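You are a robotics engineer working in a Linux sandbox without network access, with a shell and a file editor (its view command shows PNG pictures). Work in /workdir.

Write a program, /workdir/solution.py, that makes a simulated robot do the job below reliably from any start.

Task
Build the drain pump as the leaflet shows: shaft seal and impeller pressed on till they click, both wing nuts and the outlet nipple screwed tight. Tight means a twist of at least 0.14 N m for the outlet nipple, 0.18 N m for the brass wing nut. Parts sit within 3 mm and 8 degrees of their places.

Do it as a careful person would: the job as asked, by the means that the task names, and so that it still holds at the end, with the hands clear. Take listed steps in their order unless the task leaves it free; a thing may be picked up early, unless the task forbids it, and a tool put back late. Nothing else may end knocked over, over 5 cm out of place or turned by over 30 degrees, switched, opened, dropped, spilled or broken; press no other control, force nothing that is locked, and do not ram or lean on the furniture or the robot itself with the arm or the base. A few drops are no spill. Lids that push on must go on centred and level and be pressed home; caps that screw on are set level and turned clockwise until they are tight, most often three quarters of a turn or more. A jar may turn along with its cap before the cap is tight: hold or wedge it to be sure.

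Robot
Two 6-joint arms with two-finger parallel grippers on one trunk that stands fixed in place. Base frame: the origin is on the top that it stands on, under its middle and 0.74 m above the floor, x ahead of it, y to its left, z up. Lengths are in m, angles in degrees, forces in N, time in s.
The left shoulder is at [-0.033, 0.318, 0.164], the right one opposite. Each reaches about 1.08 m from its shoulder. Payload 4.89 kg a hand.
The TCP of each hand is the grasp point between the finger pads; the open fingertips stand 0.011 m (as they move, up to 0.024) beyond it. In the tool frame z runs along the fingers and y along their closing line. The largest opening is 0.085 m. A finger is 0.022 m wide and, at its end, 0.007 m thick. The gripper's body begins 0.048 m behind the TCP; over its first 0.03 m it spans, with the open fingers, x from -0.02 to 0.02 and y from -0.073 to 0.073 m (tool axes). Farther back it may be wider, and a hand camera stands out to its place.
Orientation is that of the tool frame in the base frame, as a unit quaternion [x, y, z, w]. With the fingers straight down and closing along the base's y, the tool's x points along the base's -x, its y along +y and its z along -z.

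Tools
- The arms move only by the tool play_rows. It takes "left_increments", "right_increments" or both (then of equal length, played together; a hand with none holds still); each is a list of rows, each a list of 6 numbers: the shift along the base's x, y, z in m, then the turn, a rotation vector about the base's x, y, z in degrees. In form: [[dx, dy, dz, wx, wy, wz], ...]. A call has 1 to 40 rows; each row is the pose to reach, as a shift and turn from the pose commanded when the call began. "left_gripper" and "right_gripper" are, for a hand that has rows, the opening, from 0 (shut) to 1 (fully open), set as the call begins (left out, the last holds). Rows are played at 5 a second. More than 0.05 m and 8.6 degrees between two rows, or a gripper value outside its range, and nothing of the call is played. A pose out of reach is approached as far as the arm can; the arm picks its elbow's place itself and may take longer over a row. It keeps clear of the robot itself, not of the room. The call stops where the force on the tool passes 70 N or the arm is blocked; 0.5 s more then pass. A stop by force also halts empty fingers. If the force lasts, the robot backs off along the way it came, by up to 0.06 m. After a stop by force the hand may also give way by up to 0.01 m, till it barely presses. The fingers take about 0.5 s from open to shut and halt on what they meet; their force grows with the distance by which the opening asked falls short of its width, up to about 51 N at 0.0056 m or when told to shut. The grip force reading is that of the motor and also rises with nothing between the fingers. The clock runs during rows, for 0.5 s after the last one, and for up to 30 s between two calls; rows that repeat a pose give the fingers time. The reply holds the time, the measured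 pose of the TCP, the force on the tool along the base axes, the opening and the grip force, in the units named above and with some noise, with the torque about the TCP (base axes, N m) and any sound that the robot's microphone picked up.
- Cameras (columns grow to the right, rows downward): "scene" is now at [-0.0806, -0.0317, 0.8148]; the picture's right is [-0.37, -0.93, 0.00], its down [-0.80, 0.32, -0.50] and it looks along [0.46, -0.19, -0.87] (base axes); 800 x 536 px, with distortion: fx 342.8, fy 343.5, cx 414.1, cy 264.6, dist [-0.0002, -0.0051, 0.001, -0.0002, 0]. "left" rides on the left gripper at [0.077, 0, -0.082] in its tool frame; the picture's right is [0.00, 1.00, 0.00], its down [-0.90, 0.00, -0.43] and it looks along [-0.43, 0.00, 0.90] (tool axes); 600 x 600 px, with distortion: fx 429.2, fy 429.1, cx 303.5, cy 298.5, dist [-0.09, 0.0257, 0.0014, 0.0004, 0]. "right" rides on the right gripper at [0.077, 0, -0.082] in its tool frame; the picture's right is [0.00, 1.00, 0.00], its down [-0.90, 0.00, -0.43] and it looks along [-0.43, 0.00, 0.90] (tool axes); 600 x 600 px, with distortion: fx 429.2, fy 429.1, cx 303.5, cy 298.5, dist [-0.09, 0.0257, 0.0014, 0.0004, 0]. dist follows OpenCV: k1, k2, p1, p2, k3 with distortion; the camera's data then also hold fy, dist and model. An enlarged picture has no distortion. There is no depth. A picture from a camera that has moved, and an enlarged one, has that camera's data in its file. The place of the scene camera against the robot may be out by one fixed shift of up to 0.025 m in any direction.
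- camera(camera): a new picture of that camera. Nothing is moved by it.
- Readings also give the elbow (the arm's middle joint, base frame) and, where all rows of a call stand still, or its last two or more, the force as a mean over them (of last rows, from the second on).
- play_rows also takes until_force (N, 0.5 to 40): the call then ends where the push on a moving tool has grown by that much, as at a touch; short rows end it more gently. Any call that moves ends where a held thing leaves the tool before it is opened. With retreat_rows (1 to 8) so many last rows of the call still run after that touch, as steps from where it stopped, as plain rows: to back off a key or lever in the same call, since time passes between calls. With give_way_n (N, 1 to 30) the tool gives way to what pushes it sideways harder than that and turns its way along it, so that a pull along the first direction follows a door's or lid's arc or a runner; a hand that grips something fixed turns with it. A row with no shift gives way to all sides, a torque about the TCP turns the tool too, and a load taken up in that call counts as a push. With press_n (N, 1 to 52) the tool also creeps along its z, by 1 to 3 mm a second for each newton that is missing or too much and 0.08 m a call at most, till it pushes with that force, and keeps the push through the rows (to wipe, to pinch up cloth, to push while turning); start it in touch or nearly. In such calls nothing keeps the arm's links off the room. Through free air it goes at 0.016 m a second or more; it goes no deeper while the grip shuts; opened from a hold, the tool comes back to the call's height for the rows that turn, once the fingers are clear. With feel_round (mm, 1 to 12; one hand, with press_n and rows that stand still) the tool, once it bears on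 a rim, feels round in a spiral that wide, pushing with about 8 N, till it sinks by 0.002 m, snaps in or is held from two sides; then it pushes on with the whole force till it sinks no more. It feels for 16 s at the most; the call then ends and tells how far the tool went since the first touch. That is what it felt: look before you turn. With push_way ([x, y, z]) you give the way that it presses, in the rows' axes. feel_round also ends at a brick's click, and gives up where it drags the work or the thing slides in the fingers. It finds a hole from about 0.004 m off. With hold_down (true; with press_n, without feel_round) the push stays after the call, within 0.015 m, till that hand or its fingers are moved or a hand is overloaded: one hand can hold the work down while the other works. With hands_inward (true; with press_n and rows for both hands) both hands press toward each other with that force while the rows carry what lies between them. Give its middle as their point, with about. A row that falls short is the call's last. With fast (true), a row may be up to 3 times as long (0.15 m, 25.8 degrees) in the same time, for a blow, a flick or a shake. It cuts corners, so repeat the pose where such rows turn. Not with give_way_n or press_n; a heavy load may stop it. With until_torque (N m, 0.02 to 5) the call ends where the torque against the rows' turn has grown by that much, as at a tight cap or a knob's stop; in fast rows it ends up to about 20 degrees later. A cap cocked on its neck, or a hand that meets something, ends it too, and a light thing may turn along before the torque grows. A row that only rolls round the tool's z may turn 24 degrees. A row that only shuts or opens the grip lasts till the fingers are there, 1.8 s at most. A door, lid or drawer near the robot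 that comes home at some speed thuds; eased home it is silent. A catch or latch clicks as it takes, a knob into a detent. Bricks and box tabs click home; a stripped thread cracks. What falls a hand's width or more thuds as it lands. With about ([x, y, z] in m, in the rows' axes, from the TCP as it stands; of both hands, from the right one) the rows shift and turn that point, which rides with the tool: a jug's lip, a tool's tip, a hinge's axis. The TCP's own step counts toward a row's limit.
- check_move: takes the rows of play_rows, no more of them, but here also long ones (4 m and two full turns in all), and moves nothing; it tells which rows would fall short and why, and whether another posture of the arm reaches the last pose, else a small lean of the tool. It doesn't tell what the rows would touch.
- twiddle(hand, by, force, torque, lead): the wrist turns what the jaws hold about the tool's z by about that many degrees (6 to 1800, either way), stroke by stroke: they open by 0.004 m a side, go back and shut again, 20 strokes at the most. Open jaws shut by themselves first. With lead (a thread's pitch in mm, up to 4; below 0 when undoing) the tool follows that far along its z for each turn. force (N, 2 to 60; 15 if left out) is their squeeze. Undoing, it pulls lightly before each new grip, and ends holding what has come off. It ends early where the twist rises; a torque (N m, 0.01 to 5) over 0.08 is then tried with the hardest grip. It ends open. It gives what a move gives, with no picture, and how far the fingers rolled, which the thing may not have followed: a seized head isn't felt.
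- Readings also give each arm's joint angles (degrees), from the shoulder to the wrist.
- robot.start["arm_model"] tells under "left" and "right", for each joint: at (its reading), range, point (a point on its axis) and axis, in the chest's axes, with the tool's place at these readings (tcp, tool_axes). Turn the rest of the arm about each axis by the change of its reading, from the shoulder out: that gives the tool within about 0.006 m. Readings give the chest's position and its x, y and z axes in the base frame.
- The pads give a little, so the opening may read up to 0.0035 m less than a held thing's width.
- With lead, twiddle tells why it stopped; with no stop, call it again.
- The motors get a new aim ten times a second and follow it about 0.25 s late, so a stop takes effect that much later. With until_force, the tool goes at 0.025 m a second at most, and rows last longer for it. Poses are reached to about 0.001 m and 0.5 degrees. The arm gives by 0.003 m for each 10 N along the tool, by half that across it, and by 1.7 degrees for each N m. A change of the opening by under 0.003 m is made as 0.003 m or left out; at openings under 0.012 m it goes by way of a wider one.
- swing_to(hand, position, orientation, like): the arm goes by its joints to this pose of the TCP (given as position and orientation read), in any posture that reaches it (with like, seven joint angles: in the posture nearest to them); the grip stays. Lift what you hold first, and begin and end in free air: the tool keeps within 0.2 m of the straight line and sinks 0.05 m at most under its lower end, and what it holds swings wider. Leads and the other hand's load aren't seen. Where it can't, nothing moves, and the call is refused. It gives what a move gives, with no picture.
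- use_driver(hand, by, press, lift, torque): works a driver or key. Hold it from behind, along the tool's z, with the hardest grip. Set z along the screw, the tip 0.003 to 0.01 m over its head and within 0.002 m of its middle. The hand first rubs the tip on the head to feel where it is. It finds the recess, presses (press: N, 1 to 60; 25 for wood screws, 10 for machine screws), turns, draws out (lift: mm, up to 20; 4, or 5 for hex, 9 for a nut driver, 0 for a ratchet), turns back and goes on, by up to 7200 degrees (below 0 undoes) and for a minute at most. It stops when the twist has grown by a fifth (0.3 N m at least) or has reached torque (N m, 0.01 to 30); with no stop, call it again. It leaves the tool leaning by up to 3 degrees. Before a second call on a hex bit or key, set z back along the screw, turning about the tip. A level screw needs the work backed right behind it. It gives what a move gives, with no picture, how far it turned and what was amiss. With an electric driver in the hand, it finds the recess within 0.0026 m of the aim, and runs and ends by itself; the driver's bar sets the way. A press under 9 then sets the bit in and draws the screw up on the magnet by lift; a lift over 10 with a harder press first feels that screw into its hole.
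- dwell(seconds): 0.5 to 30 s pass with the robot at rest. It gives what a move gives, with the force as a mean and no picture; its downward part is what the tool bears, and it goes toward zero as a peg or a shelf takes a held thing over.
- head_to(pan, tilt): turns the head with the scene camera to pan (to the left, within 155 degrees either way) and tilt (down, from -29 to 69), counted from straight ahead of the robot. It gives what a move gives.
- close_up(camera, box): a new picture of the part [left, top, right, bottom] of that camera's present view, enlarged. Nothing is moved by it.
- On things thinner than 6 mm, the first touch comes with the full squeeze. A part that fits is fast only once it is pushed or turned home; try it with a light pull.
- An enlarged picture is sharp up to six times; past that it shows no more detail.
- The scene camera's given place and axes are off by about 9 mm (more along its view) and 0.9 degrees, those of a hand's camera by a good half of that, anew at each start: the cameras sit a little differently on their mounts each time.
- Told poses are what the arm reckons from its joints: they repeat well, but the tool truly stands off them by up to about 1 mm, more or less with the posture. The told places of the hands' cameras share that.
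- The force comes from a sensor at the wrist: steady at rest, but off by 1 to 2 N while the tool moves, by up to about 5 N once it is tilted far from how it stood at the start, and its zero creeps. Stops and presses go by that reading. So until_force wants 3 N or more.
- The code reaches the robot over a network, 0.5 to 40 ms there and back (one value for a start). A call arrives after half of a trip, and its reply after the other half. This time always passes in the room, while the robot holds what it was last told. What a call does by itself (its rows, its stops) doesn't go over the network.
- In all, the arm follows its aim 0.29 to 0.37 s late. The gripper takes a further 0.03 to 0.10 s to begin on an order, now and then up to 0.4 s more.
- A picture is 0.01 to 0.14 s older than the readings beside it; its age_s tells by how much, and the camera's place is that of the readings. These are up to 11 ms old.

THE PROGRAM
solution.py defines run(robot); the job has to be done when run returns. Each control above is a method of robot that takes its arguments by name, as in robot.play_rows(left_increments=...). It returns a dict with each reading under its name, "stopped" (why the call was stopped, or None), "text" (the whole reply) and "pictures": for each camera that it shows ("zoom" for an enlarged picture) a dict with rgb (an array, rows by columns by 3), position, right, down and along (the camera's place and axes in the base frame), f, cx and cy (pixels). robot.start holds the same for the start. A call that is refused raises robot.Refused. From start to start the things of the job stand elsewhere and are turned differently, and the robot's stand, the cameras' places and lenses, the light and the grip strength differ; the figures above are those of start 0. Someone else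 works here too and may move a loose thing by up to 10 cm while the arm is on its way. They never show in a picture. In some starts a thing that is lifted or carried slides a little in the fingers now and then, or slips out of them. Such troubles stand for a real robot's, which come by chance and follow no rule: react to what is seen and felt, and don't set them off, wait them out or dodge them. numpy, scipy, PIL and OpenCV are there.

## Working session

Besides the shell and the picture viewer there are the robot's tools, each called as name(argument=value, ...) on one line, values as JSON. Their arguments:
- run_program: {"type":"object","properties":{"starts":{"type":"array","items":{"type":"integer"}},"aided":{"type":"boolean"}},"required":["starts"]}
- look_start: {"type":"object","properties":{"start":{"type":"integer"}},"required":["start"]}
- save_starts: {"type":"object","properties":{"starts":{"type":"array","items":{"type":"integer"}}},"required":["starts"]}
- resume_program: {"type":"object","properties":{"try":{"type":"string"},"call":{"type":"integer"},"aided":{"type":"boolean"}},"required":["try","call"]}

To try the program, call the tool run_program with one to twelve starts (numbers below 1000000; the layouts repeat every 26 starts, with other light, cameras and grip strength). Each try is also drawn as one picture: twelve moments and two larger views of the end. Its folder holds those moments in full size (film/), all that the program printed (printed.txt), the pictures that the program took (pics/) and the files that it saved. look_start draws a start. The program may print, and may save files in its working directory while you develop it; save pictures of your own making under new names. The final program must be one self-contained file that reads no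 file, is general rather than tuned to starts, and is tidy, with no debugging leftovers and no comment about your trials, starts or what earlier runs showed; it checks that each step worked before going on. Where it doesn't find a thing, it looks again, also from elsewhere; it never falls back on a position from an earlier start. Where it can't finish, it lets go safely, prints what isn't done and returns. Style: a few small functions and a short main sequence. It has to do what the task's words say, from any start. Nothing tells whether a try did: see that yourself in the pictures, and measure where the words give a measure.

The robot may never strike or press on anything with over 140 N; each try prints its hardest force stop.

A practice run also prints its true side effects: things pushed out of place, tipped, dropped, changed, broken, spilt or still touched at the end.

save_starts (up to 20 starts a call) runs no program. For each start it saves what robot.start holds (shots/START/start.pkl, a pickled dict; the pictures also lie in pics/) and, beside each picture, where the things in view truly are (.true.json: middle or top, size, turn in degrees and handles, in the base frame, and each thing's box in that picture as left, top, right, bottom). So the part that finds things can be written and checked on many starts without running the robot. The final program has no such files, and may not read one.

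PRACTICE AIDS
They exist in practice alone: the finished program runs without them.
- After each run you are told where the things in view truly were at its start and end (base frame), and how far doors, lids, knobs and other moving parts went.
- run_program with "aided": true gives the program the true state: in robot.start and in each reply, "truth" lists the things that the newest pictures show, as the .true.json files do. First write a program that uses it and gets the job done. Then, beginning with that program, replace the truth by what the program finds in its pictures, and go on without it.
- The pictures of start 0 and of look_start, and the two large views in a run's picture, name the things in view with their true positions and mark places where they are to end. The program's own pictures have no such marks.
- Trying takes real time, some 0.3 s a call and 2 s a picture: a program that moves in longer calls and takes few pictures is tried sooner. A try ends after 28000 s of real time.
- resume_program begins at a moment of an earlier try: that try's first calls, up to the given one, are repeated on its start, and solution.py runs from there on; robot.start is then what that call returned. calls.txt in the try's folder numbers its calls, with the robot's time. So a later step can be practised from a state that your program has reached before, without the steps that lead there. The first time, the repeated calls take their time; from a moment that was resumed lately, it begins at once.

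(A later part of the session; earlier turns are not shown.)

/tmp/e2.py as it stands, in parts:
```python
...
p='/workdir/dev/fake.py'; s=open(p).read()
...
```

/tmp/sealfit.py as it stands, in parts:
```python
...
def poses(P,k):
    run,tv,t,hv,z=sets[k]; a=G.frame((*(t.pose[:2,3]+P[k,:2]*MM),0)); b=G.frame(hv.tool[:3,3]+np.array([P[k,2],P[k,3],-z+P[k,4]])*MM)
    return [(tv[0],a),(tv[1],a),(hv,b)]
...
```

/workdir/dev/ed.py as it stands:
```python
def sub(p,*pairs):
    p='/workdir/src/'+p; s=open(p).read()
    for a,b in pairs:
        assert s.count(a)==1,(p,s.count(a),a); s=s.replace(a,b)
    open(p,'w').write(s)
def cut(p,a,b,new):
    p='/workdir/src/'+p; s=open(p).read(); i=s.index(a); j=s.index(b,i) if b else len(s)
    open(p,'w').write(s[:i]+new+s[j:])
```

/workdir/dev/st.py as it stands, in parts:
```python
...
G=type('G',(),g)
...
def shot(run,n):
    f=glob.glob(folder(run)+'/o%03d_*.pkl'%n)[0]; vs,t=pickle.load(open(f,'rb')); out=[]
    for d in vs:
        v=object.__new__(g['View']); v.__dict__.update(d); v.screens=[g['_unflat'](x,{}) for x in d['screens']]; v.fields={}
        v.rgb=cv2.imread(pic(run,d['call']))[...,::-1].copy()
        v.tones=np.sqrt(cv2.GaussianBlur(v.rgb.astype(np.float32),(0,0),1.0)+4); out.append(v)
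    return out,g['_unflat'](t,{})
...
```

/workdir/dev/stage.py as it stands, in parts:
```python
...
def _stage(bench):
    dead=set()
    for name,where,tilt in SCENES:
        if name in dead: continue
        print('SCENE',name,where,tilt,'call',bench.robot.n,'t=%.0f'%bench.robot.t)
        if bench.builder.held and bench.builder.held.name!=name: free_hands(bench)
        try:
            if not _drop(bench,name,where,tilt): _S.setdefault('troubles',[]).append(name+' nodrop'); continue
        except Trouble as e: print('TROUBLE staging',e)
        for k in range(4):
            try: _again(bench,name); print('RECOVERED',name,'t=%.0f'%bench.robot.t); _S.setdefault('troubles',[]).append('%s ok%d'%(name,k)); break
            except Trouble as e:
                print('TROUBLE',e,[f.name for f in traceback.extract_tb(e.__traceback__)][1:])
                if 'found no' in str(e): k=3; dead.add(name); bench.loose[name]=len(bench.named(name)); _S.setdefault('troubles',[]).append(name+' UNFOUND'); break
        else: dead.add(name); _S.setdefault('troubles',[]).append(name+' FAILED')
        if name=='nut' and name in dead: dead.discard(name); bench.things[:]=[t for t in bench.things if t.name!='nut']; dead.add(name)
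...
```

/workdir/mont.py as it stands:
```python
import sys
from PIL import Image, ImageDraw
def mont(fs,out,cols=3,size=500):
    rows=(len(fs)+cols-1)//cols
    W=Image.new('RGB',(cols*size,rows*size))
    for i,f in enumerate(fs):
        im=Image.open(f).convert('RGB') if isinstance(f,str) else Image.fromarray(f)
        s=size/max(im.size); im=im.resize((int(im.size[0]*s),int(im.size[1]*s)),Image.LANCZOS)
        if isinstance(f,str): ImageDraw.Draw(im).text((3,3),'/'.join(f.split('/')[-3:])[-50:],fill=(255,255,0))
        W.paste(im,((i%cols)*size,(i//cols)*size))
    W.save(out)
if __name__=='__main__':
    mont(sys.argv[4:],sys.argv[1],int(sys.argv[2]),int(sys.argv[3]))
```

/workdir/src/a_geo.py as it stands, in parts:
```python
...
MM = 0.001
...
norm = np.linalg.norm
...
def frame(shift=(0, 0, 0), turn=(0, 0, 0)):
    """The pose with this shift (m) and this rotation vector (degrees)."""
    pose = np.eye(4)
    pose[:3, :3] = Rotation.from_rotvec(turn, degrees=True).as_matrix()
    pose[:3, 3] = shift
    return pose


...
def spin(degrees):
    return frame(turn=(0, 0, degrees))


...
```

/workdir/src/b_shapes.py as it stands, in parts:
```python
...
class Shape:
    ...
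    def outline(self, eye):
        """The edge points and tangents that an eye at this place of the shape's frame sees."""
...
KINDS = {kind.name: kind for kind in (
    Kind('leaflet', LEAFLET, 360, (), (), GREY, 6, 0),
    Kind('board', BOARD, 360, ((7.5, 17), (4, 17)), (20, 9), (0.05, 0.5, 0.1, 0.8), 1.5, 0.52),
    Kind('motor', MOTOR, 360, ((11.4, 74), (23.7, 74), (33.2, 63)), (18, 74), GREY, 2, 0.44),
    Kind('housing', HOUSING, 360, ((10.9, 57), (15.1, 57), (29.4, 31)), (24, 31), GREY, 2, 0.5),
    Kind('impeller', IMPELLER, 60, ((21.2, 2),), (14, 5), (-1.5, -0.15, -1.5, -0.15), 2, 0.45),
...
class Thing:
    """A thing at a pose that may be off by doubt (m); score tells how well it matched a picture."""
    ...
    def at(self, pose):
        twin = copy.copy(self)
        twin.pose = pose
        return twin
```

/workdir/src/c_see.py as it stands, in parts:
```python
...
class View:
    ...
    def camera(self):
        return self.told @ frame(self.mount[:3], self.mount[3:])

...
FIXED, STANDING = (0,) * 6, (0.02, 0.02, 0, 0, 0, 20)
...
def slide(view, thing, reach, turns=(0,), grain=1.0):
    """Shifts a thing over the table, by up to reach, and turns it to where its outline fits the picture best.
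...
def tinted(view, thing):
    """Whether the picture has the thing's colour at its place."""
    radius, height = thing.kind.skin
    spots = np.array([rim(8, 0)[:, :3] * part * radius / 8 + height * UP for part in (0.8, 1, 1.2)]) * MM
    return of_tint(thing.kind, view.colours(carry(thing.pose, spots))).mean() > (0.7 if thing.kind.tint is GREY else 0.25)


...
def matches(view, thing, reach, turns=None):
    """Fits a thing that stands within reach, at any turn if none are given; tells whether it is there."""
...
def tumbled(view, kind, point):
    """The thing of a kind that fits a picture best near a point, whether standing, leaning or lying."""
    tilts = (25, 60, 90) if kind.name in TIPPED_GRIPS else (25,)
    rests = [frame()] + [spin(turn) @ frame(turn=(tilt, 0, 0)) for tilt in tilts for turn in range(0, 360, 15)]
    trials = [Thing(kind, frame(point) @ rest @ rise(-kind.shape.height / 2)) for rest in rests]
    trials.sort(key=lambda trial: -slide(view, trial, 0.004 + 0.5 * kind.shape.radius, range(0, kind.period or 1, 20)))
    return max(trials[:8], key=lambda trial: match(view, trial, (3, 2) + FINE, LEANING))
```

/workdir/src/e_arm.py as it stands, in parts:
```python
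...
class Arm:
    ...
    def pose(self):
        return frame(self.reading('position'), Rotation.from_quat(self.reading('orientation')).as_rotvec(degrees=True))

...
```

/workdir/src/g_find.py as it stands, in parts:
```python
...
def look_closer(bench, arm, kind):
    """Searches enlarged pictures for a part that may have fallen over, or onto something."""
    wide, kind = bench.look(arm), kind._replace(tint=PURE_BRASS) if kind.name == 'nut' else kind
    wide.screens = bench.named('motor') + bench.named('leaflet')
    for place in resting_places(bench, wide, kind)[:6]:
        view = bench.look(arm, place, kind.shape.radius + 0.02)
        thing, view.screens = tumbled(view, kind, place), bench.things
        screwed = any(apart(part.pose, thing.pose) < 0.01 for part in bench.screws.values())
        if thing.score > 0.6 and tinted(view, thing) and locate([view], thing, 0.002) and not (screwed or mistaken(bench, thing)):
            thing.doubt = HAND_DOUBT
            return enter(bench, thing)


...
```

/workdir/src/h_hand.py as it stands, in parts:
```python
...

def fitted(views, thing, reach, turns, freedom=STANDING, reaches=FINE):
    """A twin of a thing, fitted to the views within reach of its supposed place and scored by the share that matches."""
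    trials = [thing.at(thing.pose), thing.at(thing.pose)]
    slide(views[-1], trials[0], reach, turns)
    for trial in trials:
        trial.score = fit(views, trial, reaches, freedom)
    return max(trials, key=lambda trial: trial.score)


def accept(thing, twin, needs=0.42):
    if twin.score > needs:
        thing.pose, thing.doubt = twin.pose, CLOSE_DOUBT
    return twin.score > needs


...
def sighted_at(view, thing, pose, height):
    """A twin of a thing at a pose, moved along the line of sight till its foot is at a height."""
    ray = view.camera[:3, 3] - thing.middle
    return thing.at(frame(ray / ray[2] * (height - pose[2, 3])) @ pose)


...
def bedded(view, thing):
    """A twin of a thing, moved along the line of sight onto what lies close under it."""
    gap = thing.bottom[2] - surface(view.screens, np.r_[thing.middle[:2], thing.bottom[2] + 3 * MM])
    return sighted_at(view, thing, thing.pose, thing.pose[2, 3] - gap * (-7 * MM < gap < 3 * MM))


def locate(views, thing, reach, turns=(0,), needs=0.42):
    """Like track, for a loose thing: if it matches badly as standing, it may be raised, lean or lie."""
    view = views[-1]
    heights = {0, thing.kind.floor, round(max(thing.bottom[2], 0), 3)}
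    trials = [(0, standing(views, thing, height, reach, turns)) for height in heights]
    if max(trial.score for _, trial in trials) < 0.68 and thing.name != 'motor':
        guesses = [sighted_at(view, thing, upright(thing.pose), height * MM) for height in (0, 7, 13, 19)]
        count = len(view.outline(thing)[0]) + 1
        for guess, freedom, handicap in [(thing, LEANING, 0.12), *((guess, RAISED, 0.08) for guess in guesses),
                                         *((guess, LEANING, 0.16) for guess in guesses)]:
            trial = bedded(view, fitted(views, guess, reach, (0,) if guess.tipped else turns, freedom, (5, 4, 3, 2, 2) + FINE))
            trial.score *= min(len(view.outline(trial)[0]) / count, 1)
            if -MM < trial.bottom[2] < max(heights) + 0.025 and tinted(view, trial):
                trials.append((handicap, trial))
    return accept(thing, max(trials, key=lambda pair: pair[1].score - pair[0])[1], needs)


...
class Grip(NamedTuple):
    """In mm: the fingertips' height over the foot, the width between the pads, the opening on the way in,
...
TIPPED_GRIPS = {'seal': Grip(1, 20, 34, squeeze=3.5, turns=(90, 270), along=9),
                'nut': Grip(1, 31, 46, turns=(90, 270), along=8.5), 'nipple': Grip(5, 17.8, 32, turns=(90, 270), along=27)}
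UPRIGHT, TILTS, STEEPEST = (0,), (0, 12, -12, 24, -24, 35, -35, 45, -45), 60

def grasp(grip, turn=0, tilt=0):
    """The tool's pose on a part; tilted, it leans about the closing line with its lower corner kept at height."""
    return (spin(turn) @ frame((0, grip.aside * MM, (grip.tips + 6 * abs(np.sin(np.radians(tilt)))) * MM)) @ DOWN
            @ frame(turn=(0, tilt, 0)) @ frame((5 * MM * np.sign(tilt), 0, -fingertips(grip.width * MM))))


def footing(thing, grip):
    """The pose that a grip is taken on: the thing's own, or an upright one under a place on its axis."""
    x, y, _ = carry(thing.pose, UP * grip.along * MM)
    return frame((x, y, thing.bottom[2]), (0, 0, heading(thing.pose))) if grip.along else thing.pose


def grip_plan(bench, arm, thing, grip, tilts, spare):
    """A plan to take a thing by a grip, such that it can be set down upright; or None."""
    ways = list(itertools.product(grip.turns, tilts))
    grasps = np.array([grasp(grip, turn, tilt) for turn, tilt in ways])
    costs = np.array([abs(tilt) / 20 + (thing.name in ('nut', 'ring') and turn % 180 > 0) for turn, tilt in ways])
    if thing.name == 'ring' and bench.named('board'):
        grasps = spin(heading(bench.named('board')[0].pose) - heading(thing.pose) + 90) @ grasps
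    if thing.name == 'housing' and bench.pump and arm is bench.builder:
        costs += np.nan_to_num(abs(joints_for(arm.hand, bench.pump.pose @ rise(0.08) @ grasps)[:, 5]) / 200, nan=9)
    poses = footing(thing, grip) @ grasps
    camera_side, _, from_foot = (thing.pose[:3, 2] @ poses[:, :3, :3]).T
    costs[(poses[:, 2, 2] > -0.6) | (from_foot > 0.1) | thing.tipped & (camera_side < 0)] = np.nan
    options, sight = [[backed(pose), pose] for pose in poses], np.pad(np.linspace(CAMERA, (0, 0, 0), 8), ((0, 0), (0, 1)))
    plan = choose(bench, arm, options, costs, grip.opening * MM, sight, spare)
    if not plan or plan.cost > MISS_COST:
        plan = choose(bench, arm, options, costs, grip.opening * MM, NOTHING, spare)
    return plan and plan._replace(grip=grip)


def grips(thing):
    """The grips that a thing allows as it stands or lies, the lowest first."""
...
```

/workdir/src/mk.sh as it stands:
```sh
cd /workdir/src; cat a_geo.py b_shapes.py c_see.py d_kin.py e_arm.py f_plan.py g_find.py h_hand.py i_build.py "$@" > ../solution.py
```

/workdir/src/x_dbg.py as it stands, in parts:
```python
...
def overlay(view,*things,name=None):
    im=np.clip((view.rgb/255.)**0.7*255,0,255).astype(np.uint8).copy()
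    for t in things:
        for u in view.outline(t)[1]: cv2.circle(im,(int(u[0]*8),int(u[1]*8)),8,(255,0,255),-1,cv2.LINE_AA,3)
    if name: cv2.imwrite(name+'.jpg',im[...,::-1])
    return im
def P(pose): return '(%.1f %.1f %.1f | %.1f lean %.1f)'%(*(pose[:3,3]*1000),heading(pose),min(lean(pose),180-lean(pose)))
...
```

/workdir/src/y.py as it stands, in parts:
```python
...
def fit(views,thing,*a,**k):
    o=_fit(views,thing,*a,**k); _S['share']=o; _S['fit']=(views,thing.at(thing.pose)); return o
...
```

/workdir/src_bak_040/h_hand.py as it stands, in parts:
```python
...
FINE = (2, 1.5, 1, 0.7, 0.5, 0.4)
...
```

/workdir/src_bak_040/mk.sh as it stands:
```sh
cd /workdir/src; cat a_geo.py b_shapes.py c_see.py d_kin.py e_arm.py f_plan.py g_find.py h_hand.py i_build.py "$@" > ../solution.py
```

View /workdir/v/m.jpg

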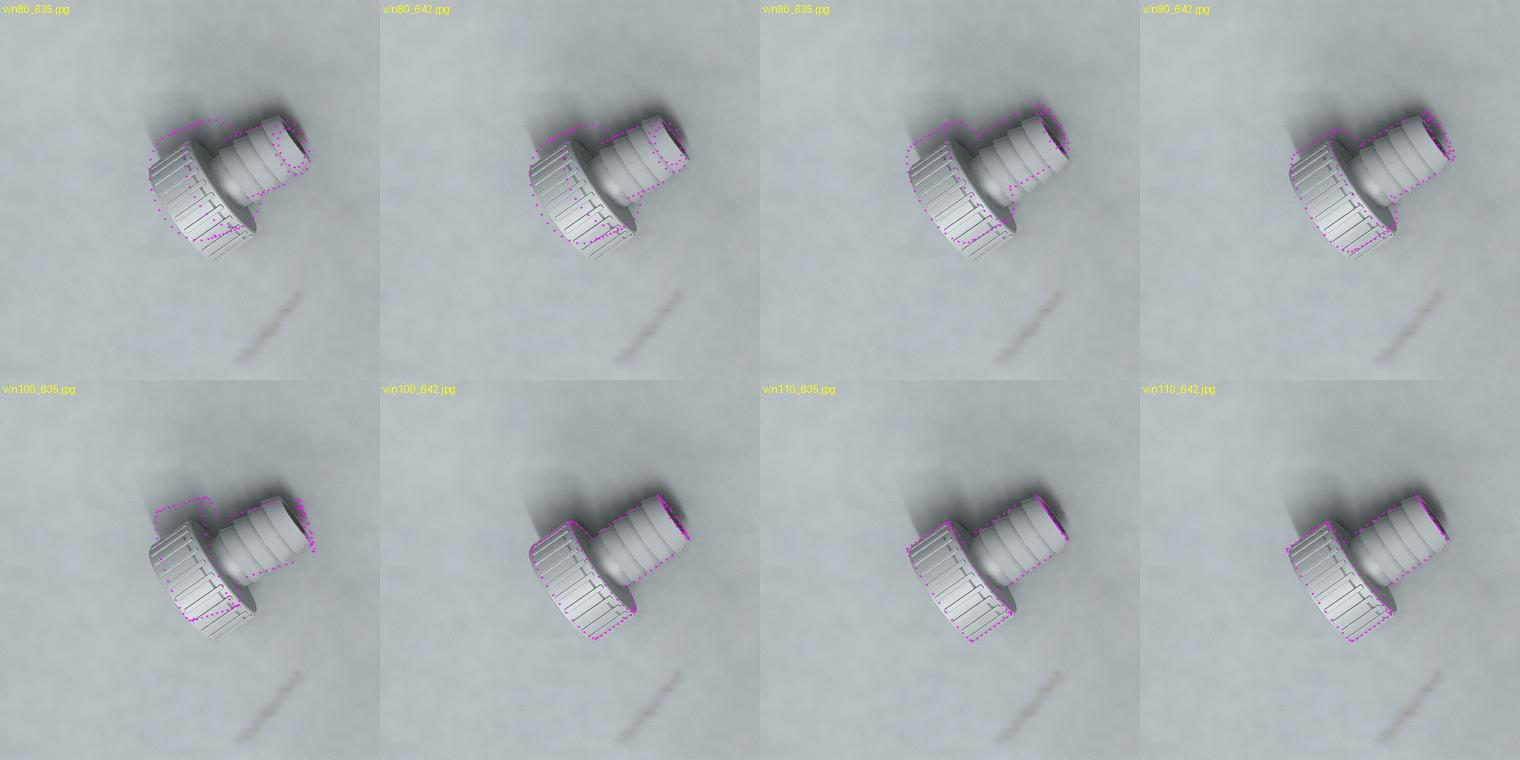

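```bash
cd /workdir && python3 - <<'E'
import sys; sys.path.insert(0,'dev')
from ed import *
sub('c_see.py',("tilts = (25, 60, 90) if","tilts = (25, 60, 90, 110, 127) if"))
sub('g_find.py',("if thing.score > 0.6 and tinted","if thing.score > 0.5 and tinted"))
sub('h_hand.py',
("""    return sighted_at(view, thing, thing.pose, thing.pose[2, 3] - gap * (-7 * MM < gap < 3 * MM))
""","""    doubt = max(0.03 * norm(view.camera[:3, 3] - thing.middle), 7 * MM)
    return sighted_at(view, thing, thing.pose, thing.pose[2, 3] - gap * (-doubt < gap < 3 * MM))
"""),
("""    costs[(poses[:, 2, 2] > -0.6) | (from_foot > 0.1) | thing.tipped & (camera_side < 0)] = np.nan
""","""    costs += 5 * np.maximum(from_foot, 0)
    costs[(poses[:, 2, 2] > -0.6) | thing.tipped & (camera_side < 0)] = np.nan
"""),
("'nut': Grip(1, 31, 46, turns=(90, 270), along=8.5), 'nipple': Grip(5, 17.8, 32, turns=(90, 270), along=27)}",
 "'nut': Grip(0, 31, 46, turns=(90, 270), along=10), 'nipple': Grip(9, 33.8, 48, turns=(90, 270), along=8)}"))
E
grep -n "def P" -A3 src/x_dbg.py; python3 - <<'E'
import sys; sys.path.insert(0,'/workdir/dev')
from st import *
# heading of a rolled nut: is the closing line across its axis?
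t=G.Thing(G.KINDS['nut'],G.spin(30)@G.frame((0,0,.013),(127,0,0))@G.spin(15))
g=G.grips(t)[0]; p=G.footing(t,g)@G.grasp(g,90,0); print(p[:3,1]@t.pose[:3,2],p[:3,1]@t.pose[:3,0])
E
```

```text
9:def P(pose): return '(%.1f %.1f %.1f | %.1f lean %.1f)'%(*(pose[:3,3]*1000),heading(pose),min(lean(pose),180-lean(pose)))
10-class Spy:
11-    def __init__(s,r): s.r=r; s.start=r.start; s.Refused=r.Refused; s.truth=r.start.get('truth',[]); s.n=0; s.t=0; s.pics=0
12-    def __getattr__(s,k):
0.12714218873617728 0.978403929920681
```

```bash
cd /workdir && sed -i 's/heading(pose),min(lean(pose),180-lean(pose)))/heading(pose),lean(pose) if lean(pose)<140 else 180-lean(pose))/' src/x_dbg.py && sh src/mk.sh x_dbg.py y.py z.py
```

```text
(no output)
```

resume_program(try="040_start66", call=238)

```text
start 66: the program ran to its end; ended at 671 s after 225 calls; force stops 0; side effects: none; picture: runs/044_start66/film.png
truly, at the start (base frame, m): drain pump motor middle [0.379, -0.487, 0.056], turned -21.0 degrees; sealing ring middle [0.087, -0.075, 0.022], turned -63.0 degrees; pump housing middle [0.706, -0.511, 0.029], turned 172.0 degrees; shaft seal middle [0.23, -0.141, 0.006], turned 83.0 degrees; impeller middle [0.278, -0.351, 0.007], turned 1.0 degrees; brass wing nut middle [0.336, -0.316, 0.009], turned 177.0 degrees; brass wing nut middle [0.433, -0.71, 0.009], turned 122.0 degrees; outlet nipple middle [0.544, -0.532, 0.02], turned 144.0 degrees; leaflet middle [0.491, -0.151, 0.133], turned -44.0 degrees
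truly, at the end (base frame, m): drain pump motor middle [0.377, -0.486, 0.056], turned -21.0 degrees; sealing ring middle [0.377, -0.486, 0.069], turned 59.0 degrees; pump housing middle [0.369, -0.506, 0.1], turned -21.0 degrees; check ball middle [0.131, -0.274, 0.008], turned -134.0 degrees; brass wing nut middle [0.5, -0.66, 0.009], turned -36.0 degrees; outlet nipple middle [0.639, -0.577, 0.015], turned -76.0 degrees
END t=671 pics=119 cpu=73 ['nut ok1', 'nipple UNFOUND', 'nut ok0', 'nut nodrop', 'nut nodrop']
```

```bash
cd /workdir && grep -v "^  r:\|^  l:\|lumps\|seen motor\|seen ball\|seen board" runs/044_start66/log.txt | awk '!/tumbled/ || $(NF-1)>0.45' | cut -c1-170 | head -120
```

```text
STEP 11 stage call 238 t=0 cpu=0
SCENE nut ('table', 0, 0, 40, 30) 44 call 238 t=0
   track nut True (432.9 -709.1 0.0 | 122.4 lean 0.0) share 0.84 o001_nut
   track nut True (432.9 -709.2 0.0 | 122.3 lean 0.0) share 0.79 o002_nut
   holds nut True (432.5 -708.8 25.9 | 122.1 lean 0.0) share 0.92 o003_held hold (-0.2 0.0 24.8 | -0.1 lean 0.3)
DROP at (440.1 -690.5 39.9 | 122.3 lean 43.9)
  SLIP      #251 t=373 (454.7 -681.4 57.8 | 122.1 lean 136.1) w=27.5 g=0 F=[-0.3  0.5  0.7] T=[-0.03 -0.08  0.06]  
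   seen nipple (543.8 -531.6 0.0 | -0.0 lean 0.0) doubt 0.012 score 0.76
   seen nut (418.9 -705.1 0.0 | 88.8 lean 0.0) doubt 0.012 score 0.46
   track nut False (418.5 -704.9 0.0 | 87.6 lean 0.0) share 0.24 o004_nut
TROUBLE the nut was not where it had been seen ['_again', 'fetch', 'take', 'look_over', 'inspect']
   seen nipple (543.5 -531.5 0.0 | -0.0 lean 0.0) doubt 0.012 score 0.79
   tumbled nut at [ 420. -704.    8.] (425.0 -704.1 2.6 | -59.5 lean 90.7) share 0.70 o005_tum
   track nut True (425.5 -702.0 7.4 | -59.6 lean 90.1) share 0.75 o006_nut
   seen nut (425.5 -702.0 7.4 | -59.6 lean 90.1) doubt 0.012 score 0.70
   track nut True (425.3 -701.3 7.3 | -59.5 lean 90.0) share 0.85 o007_nut
   track nut True (424.8 -701.3 7.3 | -58.4 lean 89.5) share 0.74 o008_nut
   holds nut True (425.5 -700.8 31.7 | -58.4 lean 88.8) share 0.75 o009_held hold (-0.5 17.2 10.8 | -76.9 lean 89.3)
   holds nut True (439.4 -690.5 26.8 | 121.6 lean 30.6) share 0.75 o010_held hold (-0.2 17.4 10.7 | 40.8 lean 90.6)
   track nut True (433.9 -691.4 0.0 | -63.7 lean 0.0) share 0.88 o011_nut
   track nut True (433.9 -691.5 0.0 | -63.8 lean 0.0) share 0.78 o012_nut
   holds nut True (433.9 -690.8 26.4 | -64.1 lean 0.0) share 0.92 o013_held hold (0.1 -0.0 25.0 | -179.8 lean 0.1)
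RECOVERED nut t=452
SCENE nipple ('table', 0, 0, 30, 0) 64 call 294 t=452
   holds nut True (440.5 -690.0 26.2 | -64.1 lean 0.0) share 0.94 o014_held hold (0.4 -0.0 24.9 | -179.6 lean 0.1)
   track nipple True (542.9 -531.6 0.0 | -0.0 lean 0.0) share 0.71 o015_nipple
   track nipple True (543.3 -531.5 0.0 | 0.0 lean 0.0) share 0.72 o016_nipple
   holds nipple True (542.8 -530.9 25.3 | 0.0 lean 0.0) share 0.86 o017_held hold (-0.4 -0.2 42.1 | 180.0 lean 0.5)
DROP at (560.1 -539.7 29.5 | -120.4 lean 64.3)
  SLIP      #315 t=485 (541.1 -572.4 48.2 | 59.5 lean 116.1) w=32.4 g=0 F=[0.2 2.3 0.2] T=[-0.17  0.   -0.13]  
   seen nut (439.4 -691.7 0.0 | 115.8 lean 0.0) doubt 0.012 score 0.65
   tumbled nipple at [ 631. -579.   16.] (656.9 -576.4 20.1 | -87.8 lean 108.9) share 0.53 o030_tum
   track nipple True (657.6 -576.5 19.6 | -88.2 lean 103.8) share 0.54 o031_nipple
   seen nipple (657.6 -576.5 19.6 | -88.2 lean 103.8) doubt 0.012 score 0.53
   track nipple False (669.8 -576.7 0.0 | -88.2 lean 0.0) share 0.21 o032_nipple
TROUBLE the nipple was not where it had been seen ['_again', 'fetch', 'make_handy', 'relocate', 'take', 'look_over', 'inspect']
   seen nut (439.0 -691.4 0.0 | 116.0 lean 0.0) doubt 0.012 score 0.70
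   tumbled nipple at [ 647. -579.   16.] (656.2 -576.2 27.1 | -89.4 lean 114.1) share 0.53 o033_tum
   track nipple True (655.8 -576.2 28.2 | -89.7 lean 114.3) share 0.55 o034_nipple
   seen nut (439.8 -692.5 0.0 | 116.3 lean 0.0) doubt 0.012 score 0.69
   tumbled nipple at [ 650. -581.   16.] (659.2 -576.7 19.4 | -89.1 lean 107.1) share 0.51 o052_tum
   track nipple True (658.2 -577.1 20.0 | -89.1 lean 106.8) share 0.65 o053_nipple
   seen nut (439.7 -690.2 0.0 | 114.8 lean 0.0) doubt 0.012 score 0.69
TROUBLE found no nipple ['_again', 'fetch', 'make_handy']
SCENE nut ('table', 2, 0, 25, 30) 60 call 422 t=600
   track nut True (439.7 -691.4 0.0 | -63.4 lean 0.0) share 0.85 o083_nut
   track nut True (439.7 -691.4 0.0 | -63.5 lean 0.0) share 0.77 o084_nut
   holds nut True (439.6 -691.3 24.4 | -64.5 lean 0.0) share 0.87 o085_held hold (0.2 -0.2 26.3 | -178.7 lean 0.1)
DROP at (499.9 -660.0 25.7 | -34.7 lean 60.2)
  SLIP      #435 t=624 (487.0 -679.0 38.6 | 146.1 lean 119.8) w=27.5 g=0 F=[ 0.   1.7 -0.1] T=[-0.12 -0.03 -0.1 ]  
   seen nut (500.6 -663.1 0.0 | 143.7 lean 0.0) doubt 0.012 score 0.74
   track nut True (500.2 -662.9 0.0 | 143.9 lean 0.0) share 0.93 o086_nut
   track nut True (500.2 -662.8 0.0 | 144.0 lean 0.0) share 0.89 o087_nut
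   holds nut True (500.6 -662.9 25.7 | 143.9 lean 0.0) share 0.89 o088_held hold (-0.2 0.1 25.1 | 0.3 lean 0.5)
RECOVERED nut t=654
SCENE nut ('pump', 52, 35, 30, 0) 0 call 451 t=654
NO DROP PLAN
SCENE nut ('pump', -50, -38, 30, 80) 0 call 451 t=654
NO DROP PLAN
   holds nut True (499.7 -659.6 27.2 | 144.2 lean 0.0) share 0.83 o089_held hold (-0.7 0.1 24.9 | 0.0 lean 0.5)
```

```bash
cd /workdir && cat > /tmp/t5.py <<'E'
import sys,time; sys.path.insert(0,'/workdir/dev')
from st import *
R='044_start66'
_,t=shot(R,31); vs,_=shot(R,32); v=vs[-1]
print(G.P(t.pose),t.bottom, G.fitted(vs,t,.022,(0,),G.LEANING,(5,4,3,2,2)+G.FINE).score)
for rs in ((5,4,3,2,2)+G.FINE,(3,2)+G.FINE,G.FINE):
    a=G.fitted(vs,t,.022,(0,),G.LEANING,rs); print(G.P(a.pose),a.score,a.bottom,G.tinted(v,a),len(v.outline(a)[0]),len(v.outline(t)[0]))
G.overlay(v,t,name='/workdir/v/a0'); G.overlay(v,a,name='/workdir/v/a1')
E
python3 /tmp/t5.py; python3 mont.py v/m.jpg 4 400 v/a0.jpg v/a1.jpg runs/044_start66/o031*jpg runs/044_start66/o053*jpg
```

```text
(657.6 -576.5 19.6 | -88.2 lean 103.8) [ 0.648 -0.578  0.   ] 0.44433193218479516
(661.3 -575.4 16.7 | -88.8 lean 114.7) 0.44433193218479516 [ 0.628 -0.576 -0.007] True 109 109
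(661.0 -575.5 13.9 | -88.6 lean 107.2) 0.6505640609992076 [ 0.653 -0.577 -0.006] True 109 109
(658.9 -576.5 18.5 | -90.0 lean 105.9) 0.5551372253556872 [ 0.65  -0.577 -0.001] True 109 109
```

View /workdir/v/m.jpg

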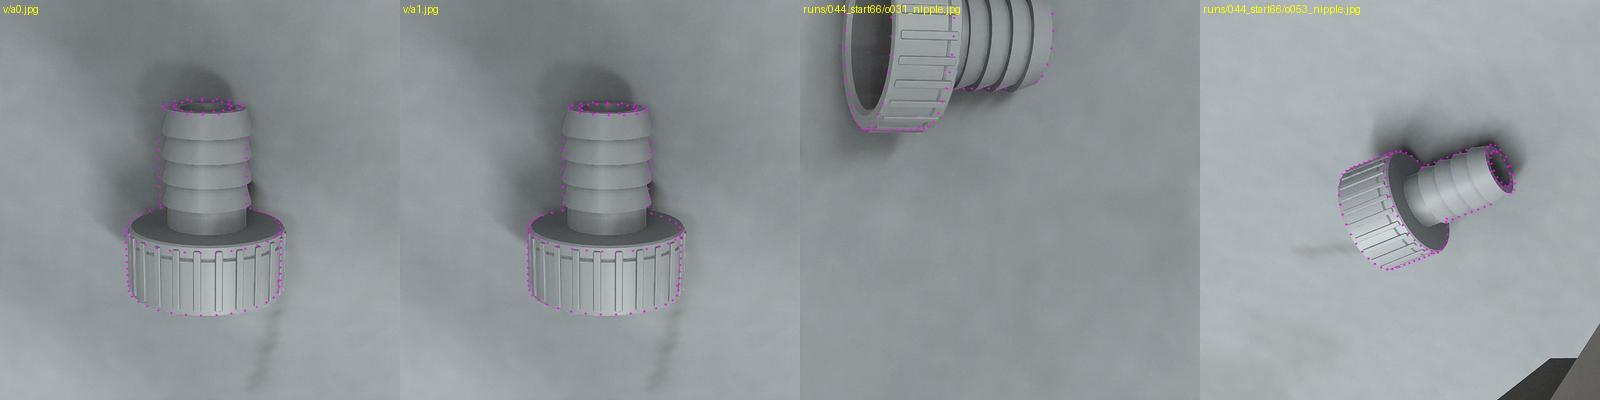

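```bash
cd /workdir && python3 - <<'E'
import sys; sys.path.insert(0,'dev')
from ed import *
cut('h_hand.py',"def fitted(","def accept(",'''def fitted(views, thing, reach, turns, freedom=STANDING, schedules=(FINE,)):
    """A twin of a thing, fitted to the views within reach of its supposed place and scored by the share that matches."""
    slid, trials = thing.at(thing.pose), []
    slide(views[-1], slid, reach, turns)
    for start, reaches in itertools.product((thing, slid), schedules):
        trials.append(start.at(start.pose))
        trials[-1].score = fit(views, trials[-1], reaches, freedom)
    return max(trials, key=lambda trial: trial.score)


''')
sub('h_hand.py',("""        count = len(view.outline(thing)[0]) + 1
""","""        count, schedules = len(view.outline(thing)[0]) + 1, (FINE, (3, 2) + FINE, (5, 4, 3, 2, 2) + FINE)
"""),("freedom, (5, 4, 3, 2, 2) + FINE))","freedom, schedules))"))
E
cat > src/z.py <<'E'
RESUME=('040_start66',11)
SCENES=[('nipple',('table',0,0,30,0),64),('nipple',('table',3,0,50,0),62),('nut',('table',2,0,60,30),50),('nut',('table',2,0,110,30),30),('nut',('pump',52,35,110,0),0),('nut',('pump',50,-38,110,80),0)]
E
cat dev/stage.py >> src/z.py; sh src/mk.sh x_dbg.py y.py z.py
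```

```text
(no output)
```

resume_program(try="040_start66", call=238)

```text
start 66: the program ran to its end; ended at 627 s after 150 calls; force stops 0; side effects: none; picture: runs/045_start66/film.png
truly, at the start (base frame, m): drain pump motor middle [0.379, -0.487, 0.056], turned -21.0 degrees; sealing ring middle [0.087, -0.075, 0.022], turned -63.0 degrees; pump housing middle [0.706, -0.511, 0.029], turned 172.0 degrees; shaft seal middle [0.23, -0.141, 0.006], turned 83.0 degrees; impeller middle [0.278, -0.351, 0.007], turned 1.0 degrees; brass wing nut middle [0.336, -0.316, 0.009], turned 177.0 degrees; brass wing nut middle [0.433, -0.71, 0.009], turned 122.0 degrees; outlet nipple middle [0.544, -0.532, 0.02], turned 144.0 degrees; leaflet middle [0.491, -0.151, 0.133], turned -44.0 degrees
truly, at the end (base frame, m): drain pump motor middle [0.377, -0.486, 0.056], turned -21.0 degrees; sealing ring middle [0.377, -0.486, 0.069], turned 59.0 degrees; pump housing middle [0.369, -0.506, 0.1], turned -21.0 degrees; check ball middle [0.131, -0.274, 0.008], turned -134.0 degrees; brass wing nut middle [0.328, -0.467, 0.113], turned -112.0 degrees; brass wing nut middle [0.43, -0.666, 0.007], turned -1.0 degrees; outlet nipple middle [0.531, -0.6, 0.02], turned 56.0 degrees
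END t=626 pics=49 cpu=50 ['nipple ok0', 'nipple ok0', 'nut FAILED']
```

```bash
cd /workdir && cat > dev/lg.sh <<'E'
grep -v "^  r:\|^  l:\|lumps\|seen motor\|seen ball\|seen board" $1/log.txt | awk '!/tumbled/ || $(NF-1)>0.45' | sed 's/ hold (.*//' | cut -c1-150
E
sh dev/lg.sh runs/045_start66 | head -120
```

```text
STEP 11 stage call 238 t=0 cpu=0
SCENE nipple ('table', 0, 0, 30, 0) 64 call 238 t=0
   track nipple True (543.2 -531.5 0.0 | 0.0 lean 0.0) share 0.69 o001_nipple
   track nipple True (543.2 -531.6 0.0 | 0.0 lean 0.0) share 0.67 o002_nipple
   holds nipple True (542.7 -531.7 25.5 | -0.1 lean 0.0) share 0.93 o003_held
DROP at (560.0 -540.1 29.8 | -119.5 lean 63.9)
  SLIP      #252 t=380 (541.4 -572.6 48.1 | -15.6 lean 116.1) w=32.4 g=0 F=[0.2 2.4 0. ] T=[-0.16 -0.01 -0.11]  
   seen nipple (572.9 -537.2 0.0 | 0.0 lean 0.0) doubt 0.012 score 0.64
   seen nut (432.0 -709.1 0.0 | 122.5 lean 0.0) doubt 0.012 score 0.73
   track nipple True (572.8 -536.7 0.0 | 0.0 lean 0.0) share 0.78 o004_nipple
   track nipple True (572.8 -536.7 0.0 | -0.0 lean 0.0) share 0.75 o005_nipple
   holds nipple True (572.6 -536.3 25.7 | -0.5 lean 0.0) share 0.87 o006_held
RECOVERED nipple t=411
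SCENE nipple ('table', 3, 0, 50, 0) 62 call 269 t=411
DROP at (560.3 -569.6 50.6 | -120.4 lean 62.2)
  SLIP      #271 t=418 (541.6 -601.1 70.2 | 59.7 lean 117.9) w=32.4 g=0 F=[ 0.1  2.3 -0.3] T=[-0.13 -0.02 -0.15]  
   seen nut (432.2 -709.7 0.0 | 121.9 lean 0.0) doubt 0.012 score 0.61
   seen nut (432.4 -708.7 0.0 | 122.5 lean 0.0) doubt 0.012 score 0.71
   tumbled nipple at [ 536. -605.   16.] (542.9 -591.1 15.3 | -28.6 lean 108.6) share 0.51 o014_tum
   track nipple True (543.1 -591.3 20.5 | -28.4 lean 108.6) share 0.58 o015_nipple
   seen nipple (543.1 -591.3 20.5 | -28.4 lean 108.6) doubt 0.012 score 0.51
   track nipple True (543.7 -592.4 20.1 | -28.6 lean 107.5) share 0.68 o016_nipple
   track nipple True (543.7 -592.3 20.2 | -28.5 lean 107.5) share 0.67 o017_nipple
   holds nipple True (540.9 -598.2 36.7 | -29.1 lean 128.1) share 0.22 o018_held
   holds nipple True (529.8 -598.7 17.7 | 136.3 lean 56.6) share 0.27 o019_held
   track nut True (432.3 -709.6 0.0 | 121.7 lean 0.0) share 0.93 o020_nut
   track nipple True (521.2 -610.6 0.0 | 130.9 lean 0.0) share 0.68 o021_nipple
   track nipple True (521.2 -610.6 0.0 | 130.9 lean 0.0) share 0.70 o022_nipple
   holds nipple True (521.0 -610.4 24.9 | 130.7 lean 0.0) share 0.83 o023_held
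RECOVERED nipple t=493
SCENE nut ('table', 2, 0, 60, 30) 50 call 318 t=493
   holds nipple True (529.9 -600.5 27.8 | 100.9 lean 0.0) share 0.86 o024_held
   track nut True (432.9 -709.3 0.0 | 122.4 lean 0.0) share 0.88 o025_nut
   track nut True (432.9 -709.3 0.0 | 122.3 lean 0.0) share 0.80 o026_nut
   holds nut True (433.3 -708.8 26.0 | 122.1 lean 0.0) share 0.90 o027_held
DROP at (409.3 -660.0 59.6 | 2.4 lean 49.8)
  SLIP      #338 t=523 (410.1 -679.2 75.7 | 2.0 lean 129.8) w=27.5 g=0 F=[0.7 1.4 0.3] T=[-0.16  0.08  0.07]  
   seen nipple (531.7 -600.3 0.0 | 0.0 lean 0.0) doubt 0.012 score 0.73
   tumbled nut at [ 408. -681.    8.] (407.1 -674.0 9.5 | 0.7 lean 125.8) share 0.71 o028_tum
   track nut True (408.2 -674.4 12.0 | 0.6 lean 125.7) share 0.71 o029_nut
   seen nut (408.2 -674.4 12.0 | 0.6 lean 125.7) doubt 0.012 score 0.71
   track nut True (408.6 -674.8 11.8 | 0.8 lean 125.2) share 0.71 o030_nut
   track nut True (409.0 -675.4 12.2 | -1.9 lean 125.0) share 0.66 o031_nut
TROUBLE the fingers missed the nut ['_again', 'fetch', 'make_handy', 'relocate', 'take']
   track nut True (413.3 -673.4 11.6 | -0.7 lean 123.3) share 0.70 o032_nut
   track nut True (413.2 -673.6 11.6 | 2.0 lean 123.1) share 0.64 o033_nut
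TROUBLE the fingers missed the nut ['_again', 'fetch', 'make_handy', 'relocate', 'take']
   track nut False (430.0 -660.5 11.9 | 0.7 lean 115.8) share 0.47 o034_nut
TROUBLE the nut was not where it had been seen ['_again', 'fetch', 'make_handy', 'relocate', 'take', 'look_over', 'inspect']
   seen nipple (531.0 -599.7 0.0 | 0.0 lean 0.0) doubt 0.012 score 0.67
   seen nut (430.3 -659.1 0.0 | 61.0 lean 0.0) doubt 0.012 score 0.50
   track nut False (431.0 -661.2 0.0 | -126.0 lean 0.0) share 0.36 o035_nut
TROUBLE the nut was not where it had been seen ['_again', 'fetch', 'take', 'look_over', 'inspect']
```

```bash
cd /workdir && grep -A3 "o031_nut\|o033_nut" runs/045_start66/log.txt | cut -c1-200; ls runs/045_start66 | grep -v "^o0"; cd runs/045_start66; python3 ../../mont.py ../../v/m.jpg 3 450 o030*jpg o031*jpg o032*jpg o033*jpg o034*jpg o035*jpg
```

```text
   track nut True (409.0 -675.4 12.2 | -1.9 lean 125.0) share 0.66 o031_nut
  r:reach_rou #355 t=565 (409.7 -695.3 28.5 | -91.6 lean 35.1) w=46.4 g=0 F=[0.4 0.6 0.4] T=[-0.11  0.05  0.05]  
  r:reach_rou #356 t=566 (409.3 -693.9 25.6 | -91.6 lean 35.1) w=46.4 g=0 F=[0.8 0.8 0.3] T=[-0.13  0.1   0.09]  
TROUBLE the fingers missed the nut ['_again', 'fetch', 'make_handy', 'relocate', 'take']
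--
   track nut True (413.2 -673.6 11.6 | 2.0 lean 123.1) share 0.64 o033_nut
  r:reach_rou #367 t=589 (414.2 -693.7 28.8 | -87.9 lean 34.8) w=46.4 g=0 F=[0.7 0.1 0.3] T=[-0.05  0.08  0.07]  
  r:reach_rou #368 t=590 (413.8 -692.5 25.7 | -87.9 lean 34.8) w=46.4 g=0 F=[0.5 0.5 0.5] T=[-0.1   0.05  0.05]  
TROUBLE the fingers missed the nut ['_again', 'fetch', 'make_handy', 'relocate', 'take']
calls.txt
film
film.png
log.txt
pics
printed.txt
solution.py
```

View /workdir/v/m.jpg

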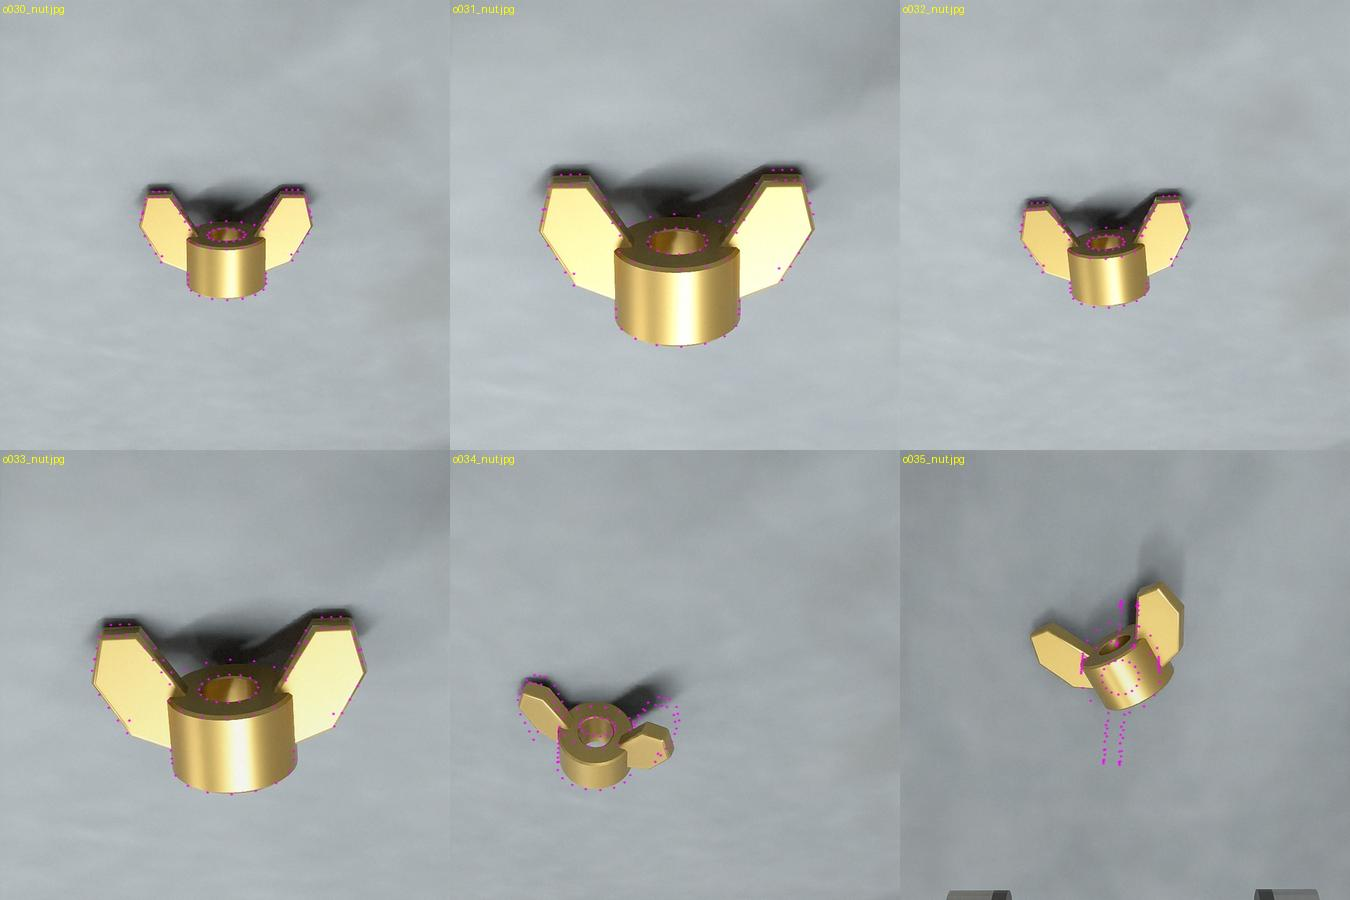

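```bash
cd /workdir && python3 - <<'E'
import sys; sys.path.insert(0,'dev')
from ed import *
sub('h_hand.py',("""    camera_side, _, from_foot = (thing.pose[:3, 2] @ poses[:, :3, :3]).T
    costs += 5 * np.maximum(from_foot, 0)
    costs[(poses[:, 2, 2] > -0.6) | thing.tipped & (camera_side < 0)] = np.nan
""","""    camera_side, _, from_foot = (thing.pose[:3, 2] @ poses[:, :3, :3]).T
    costs[(poses[:, 2, 2] > -0.6) | (from_foot > 0.7) | thing.tipped & (camera_side < 0)] = np.nan
"""),("45, -45), 60","45, -45), 65"))
E
(python3 dev/feas.py nut,table,1 seal,table,1 nipple,table,1 & python3 dev/feas.py nut,near,1 nut,plate,1 nut,board,1; wait)
cat > src/z.py <<'E'
RESUME=('040_start66',11)
SCENES=[('nut',('table',2,0,60,30),50),('nut',('table',2,0,110,30),30),('nut',('table',0,0,40,30),44),('nut',('pump',52,35,110,0),0),('nut',('pump',50,-38,110,80),0)]
E
sed -i 's/for k in range(4):/for k in range(9):/' dev/stage.py; cat dev/stage.py >> src/z.py; sh src/mk.sh x_dbg.py y.py z.py
```

```text
nut,table,1 -lrr-rlrlrrrrrrr--rr 7s
nut,near,1 ---rr-lr-rrr-r--r-lr 9s
nut,plate,1 -----------------lrr 6s
seal,table,1 rrlrlrrrrrrrrrrr-rrr 8s
nipple,table,1 r-rr--rrrrrrrrrrrlrr 9s
nut,board,1 rrrllrrrrrrrrrrrrrrr 11s
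```

resume_program(try="040_start66", call=238)

```text
start 66: the program ran to its end; ended at 854 s after 273 calls; force stops 0; side effects: none; picture: runs/046_start66/film.png
truly, at the start (base frame, m): drain pump motor middle [0.379, -0.487, 0.056], turned -21.0 degrees; sealing ring middle [0.087, -0.075, 0.022], turned -63.0 degrees; pump housing middle [0.706, -0.511, 0.029], turned 172.0 degrees; shaft seal middle [0.23, -0.141, 0.006], turned 83.0 degrees; impeller middle [0.278, -0.351, 0.007], turned 1.0 degrees; brass wing nut middle [0.336, -0.316, 0.009], turned 177.0 degrees; brass wing nut middle [0.433, -0.71, 0.009], turned 122.0 degrees; outlet nipple middle [0.544, -0.532, 0.02], turned 144.0 degrees; leaflet middle [0.491, -0.151, 0.133], turned -44.0 degrees
truly, at the end (base frame, m): drain pump motor middle [0.377, -0.486, 0.056], turned -21.0 degrees; sealing ring middle [0.377, -0.486, 0.069], turned 59.0 degrees; pump housing middle [0.369, -0.506, 0.1], turned -21.0 degrees; check ball middle [0.131, -0.274, 0.008], turned -134.0 degrees; brass wing nut middle [0.658, -0.553, 0.007], turned -24.0 degrees; outlet nipple middle [0.544, -0.532, 0.02], turned 144.0 degrees
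END t=854 pics=99 cpu=125 ['nut ok0', 'nut FAILED']
```

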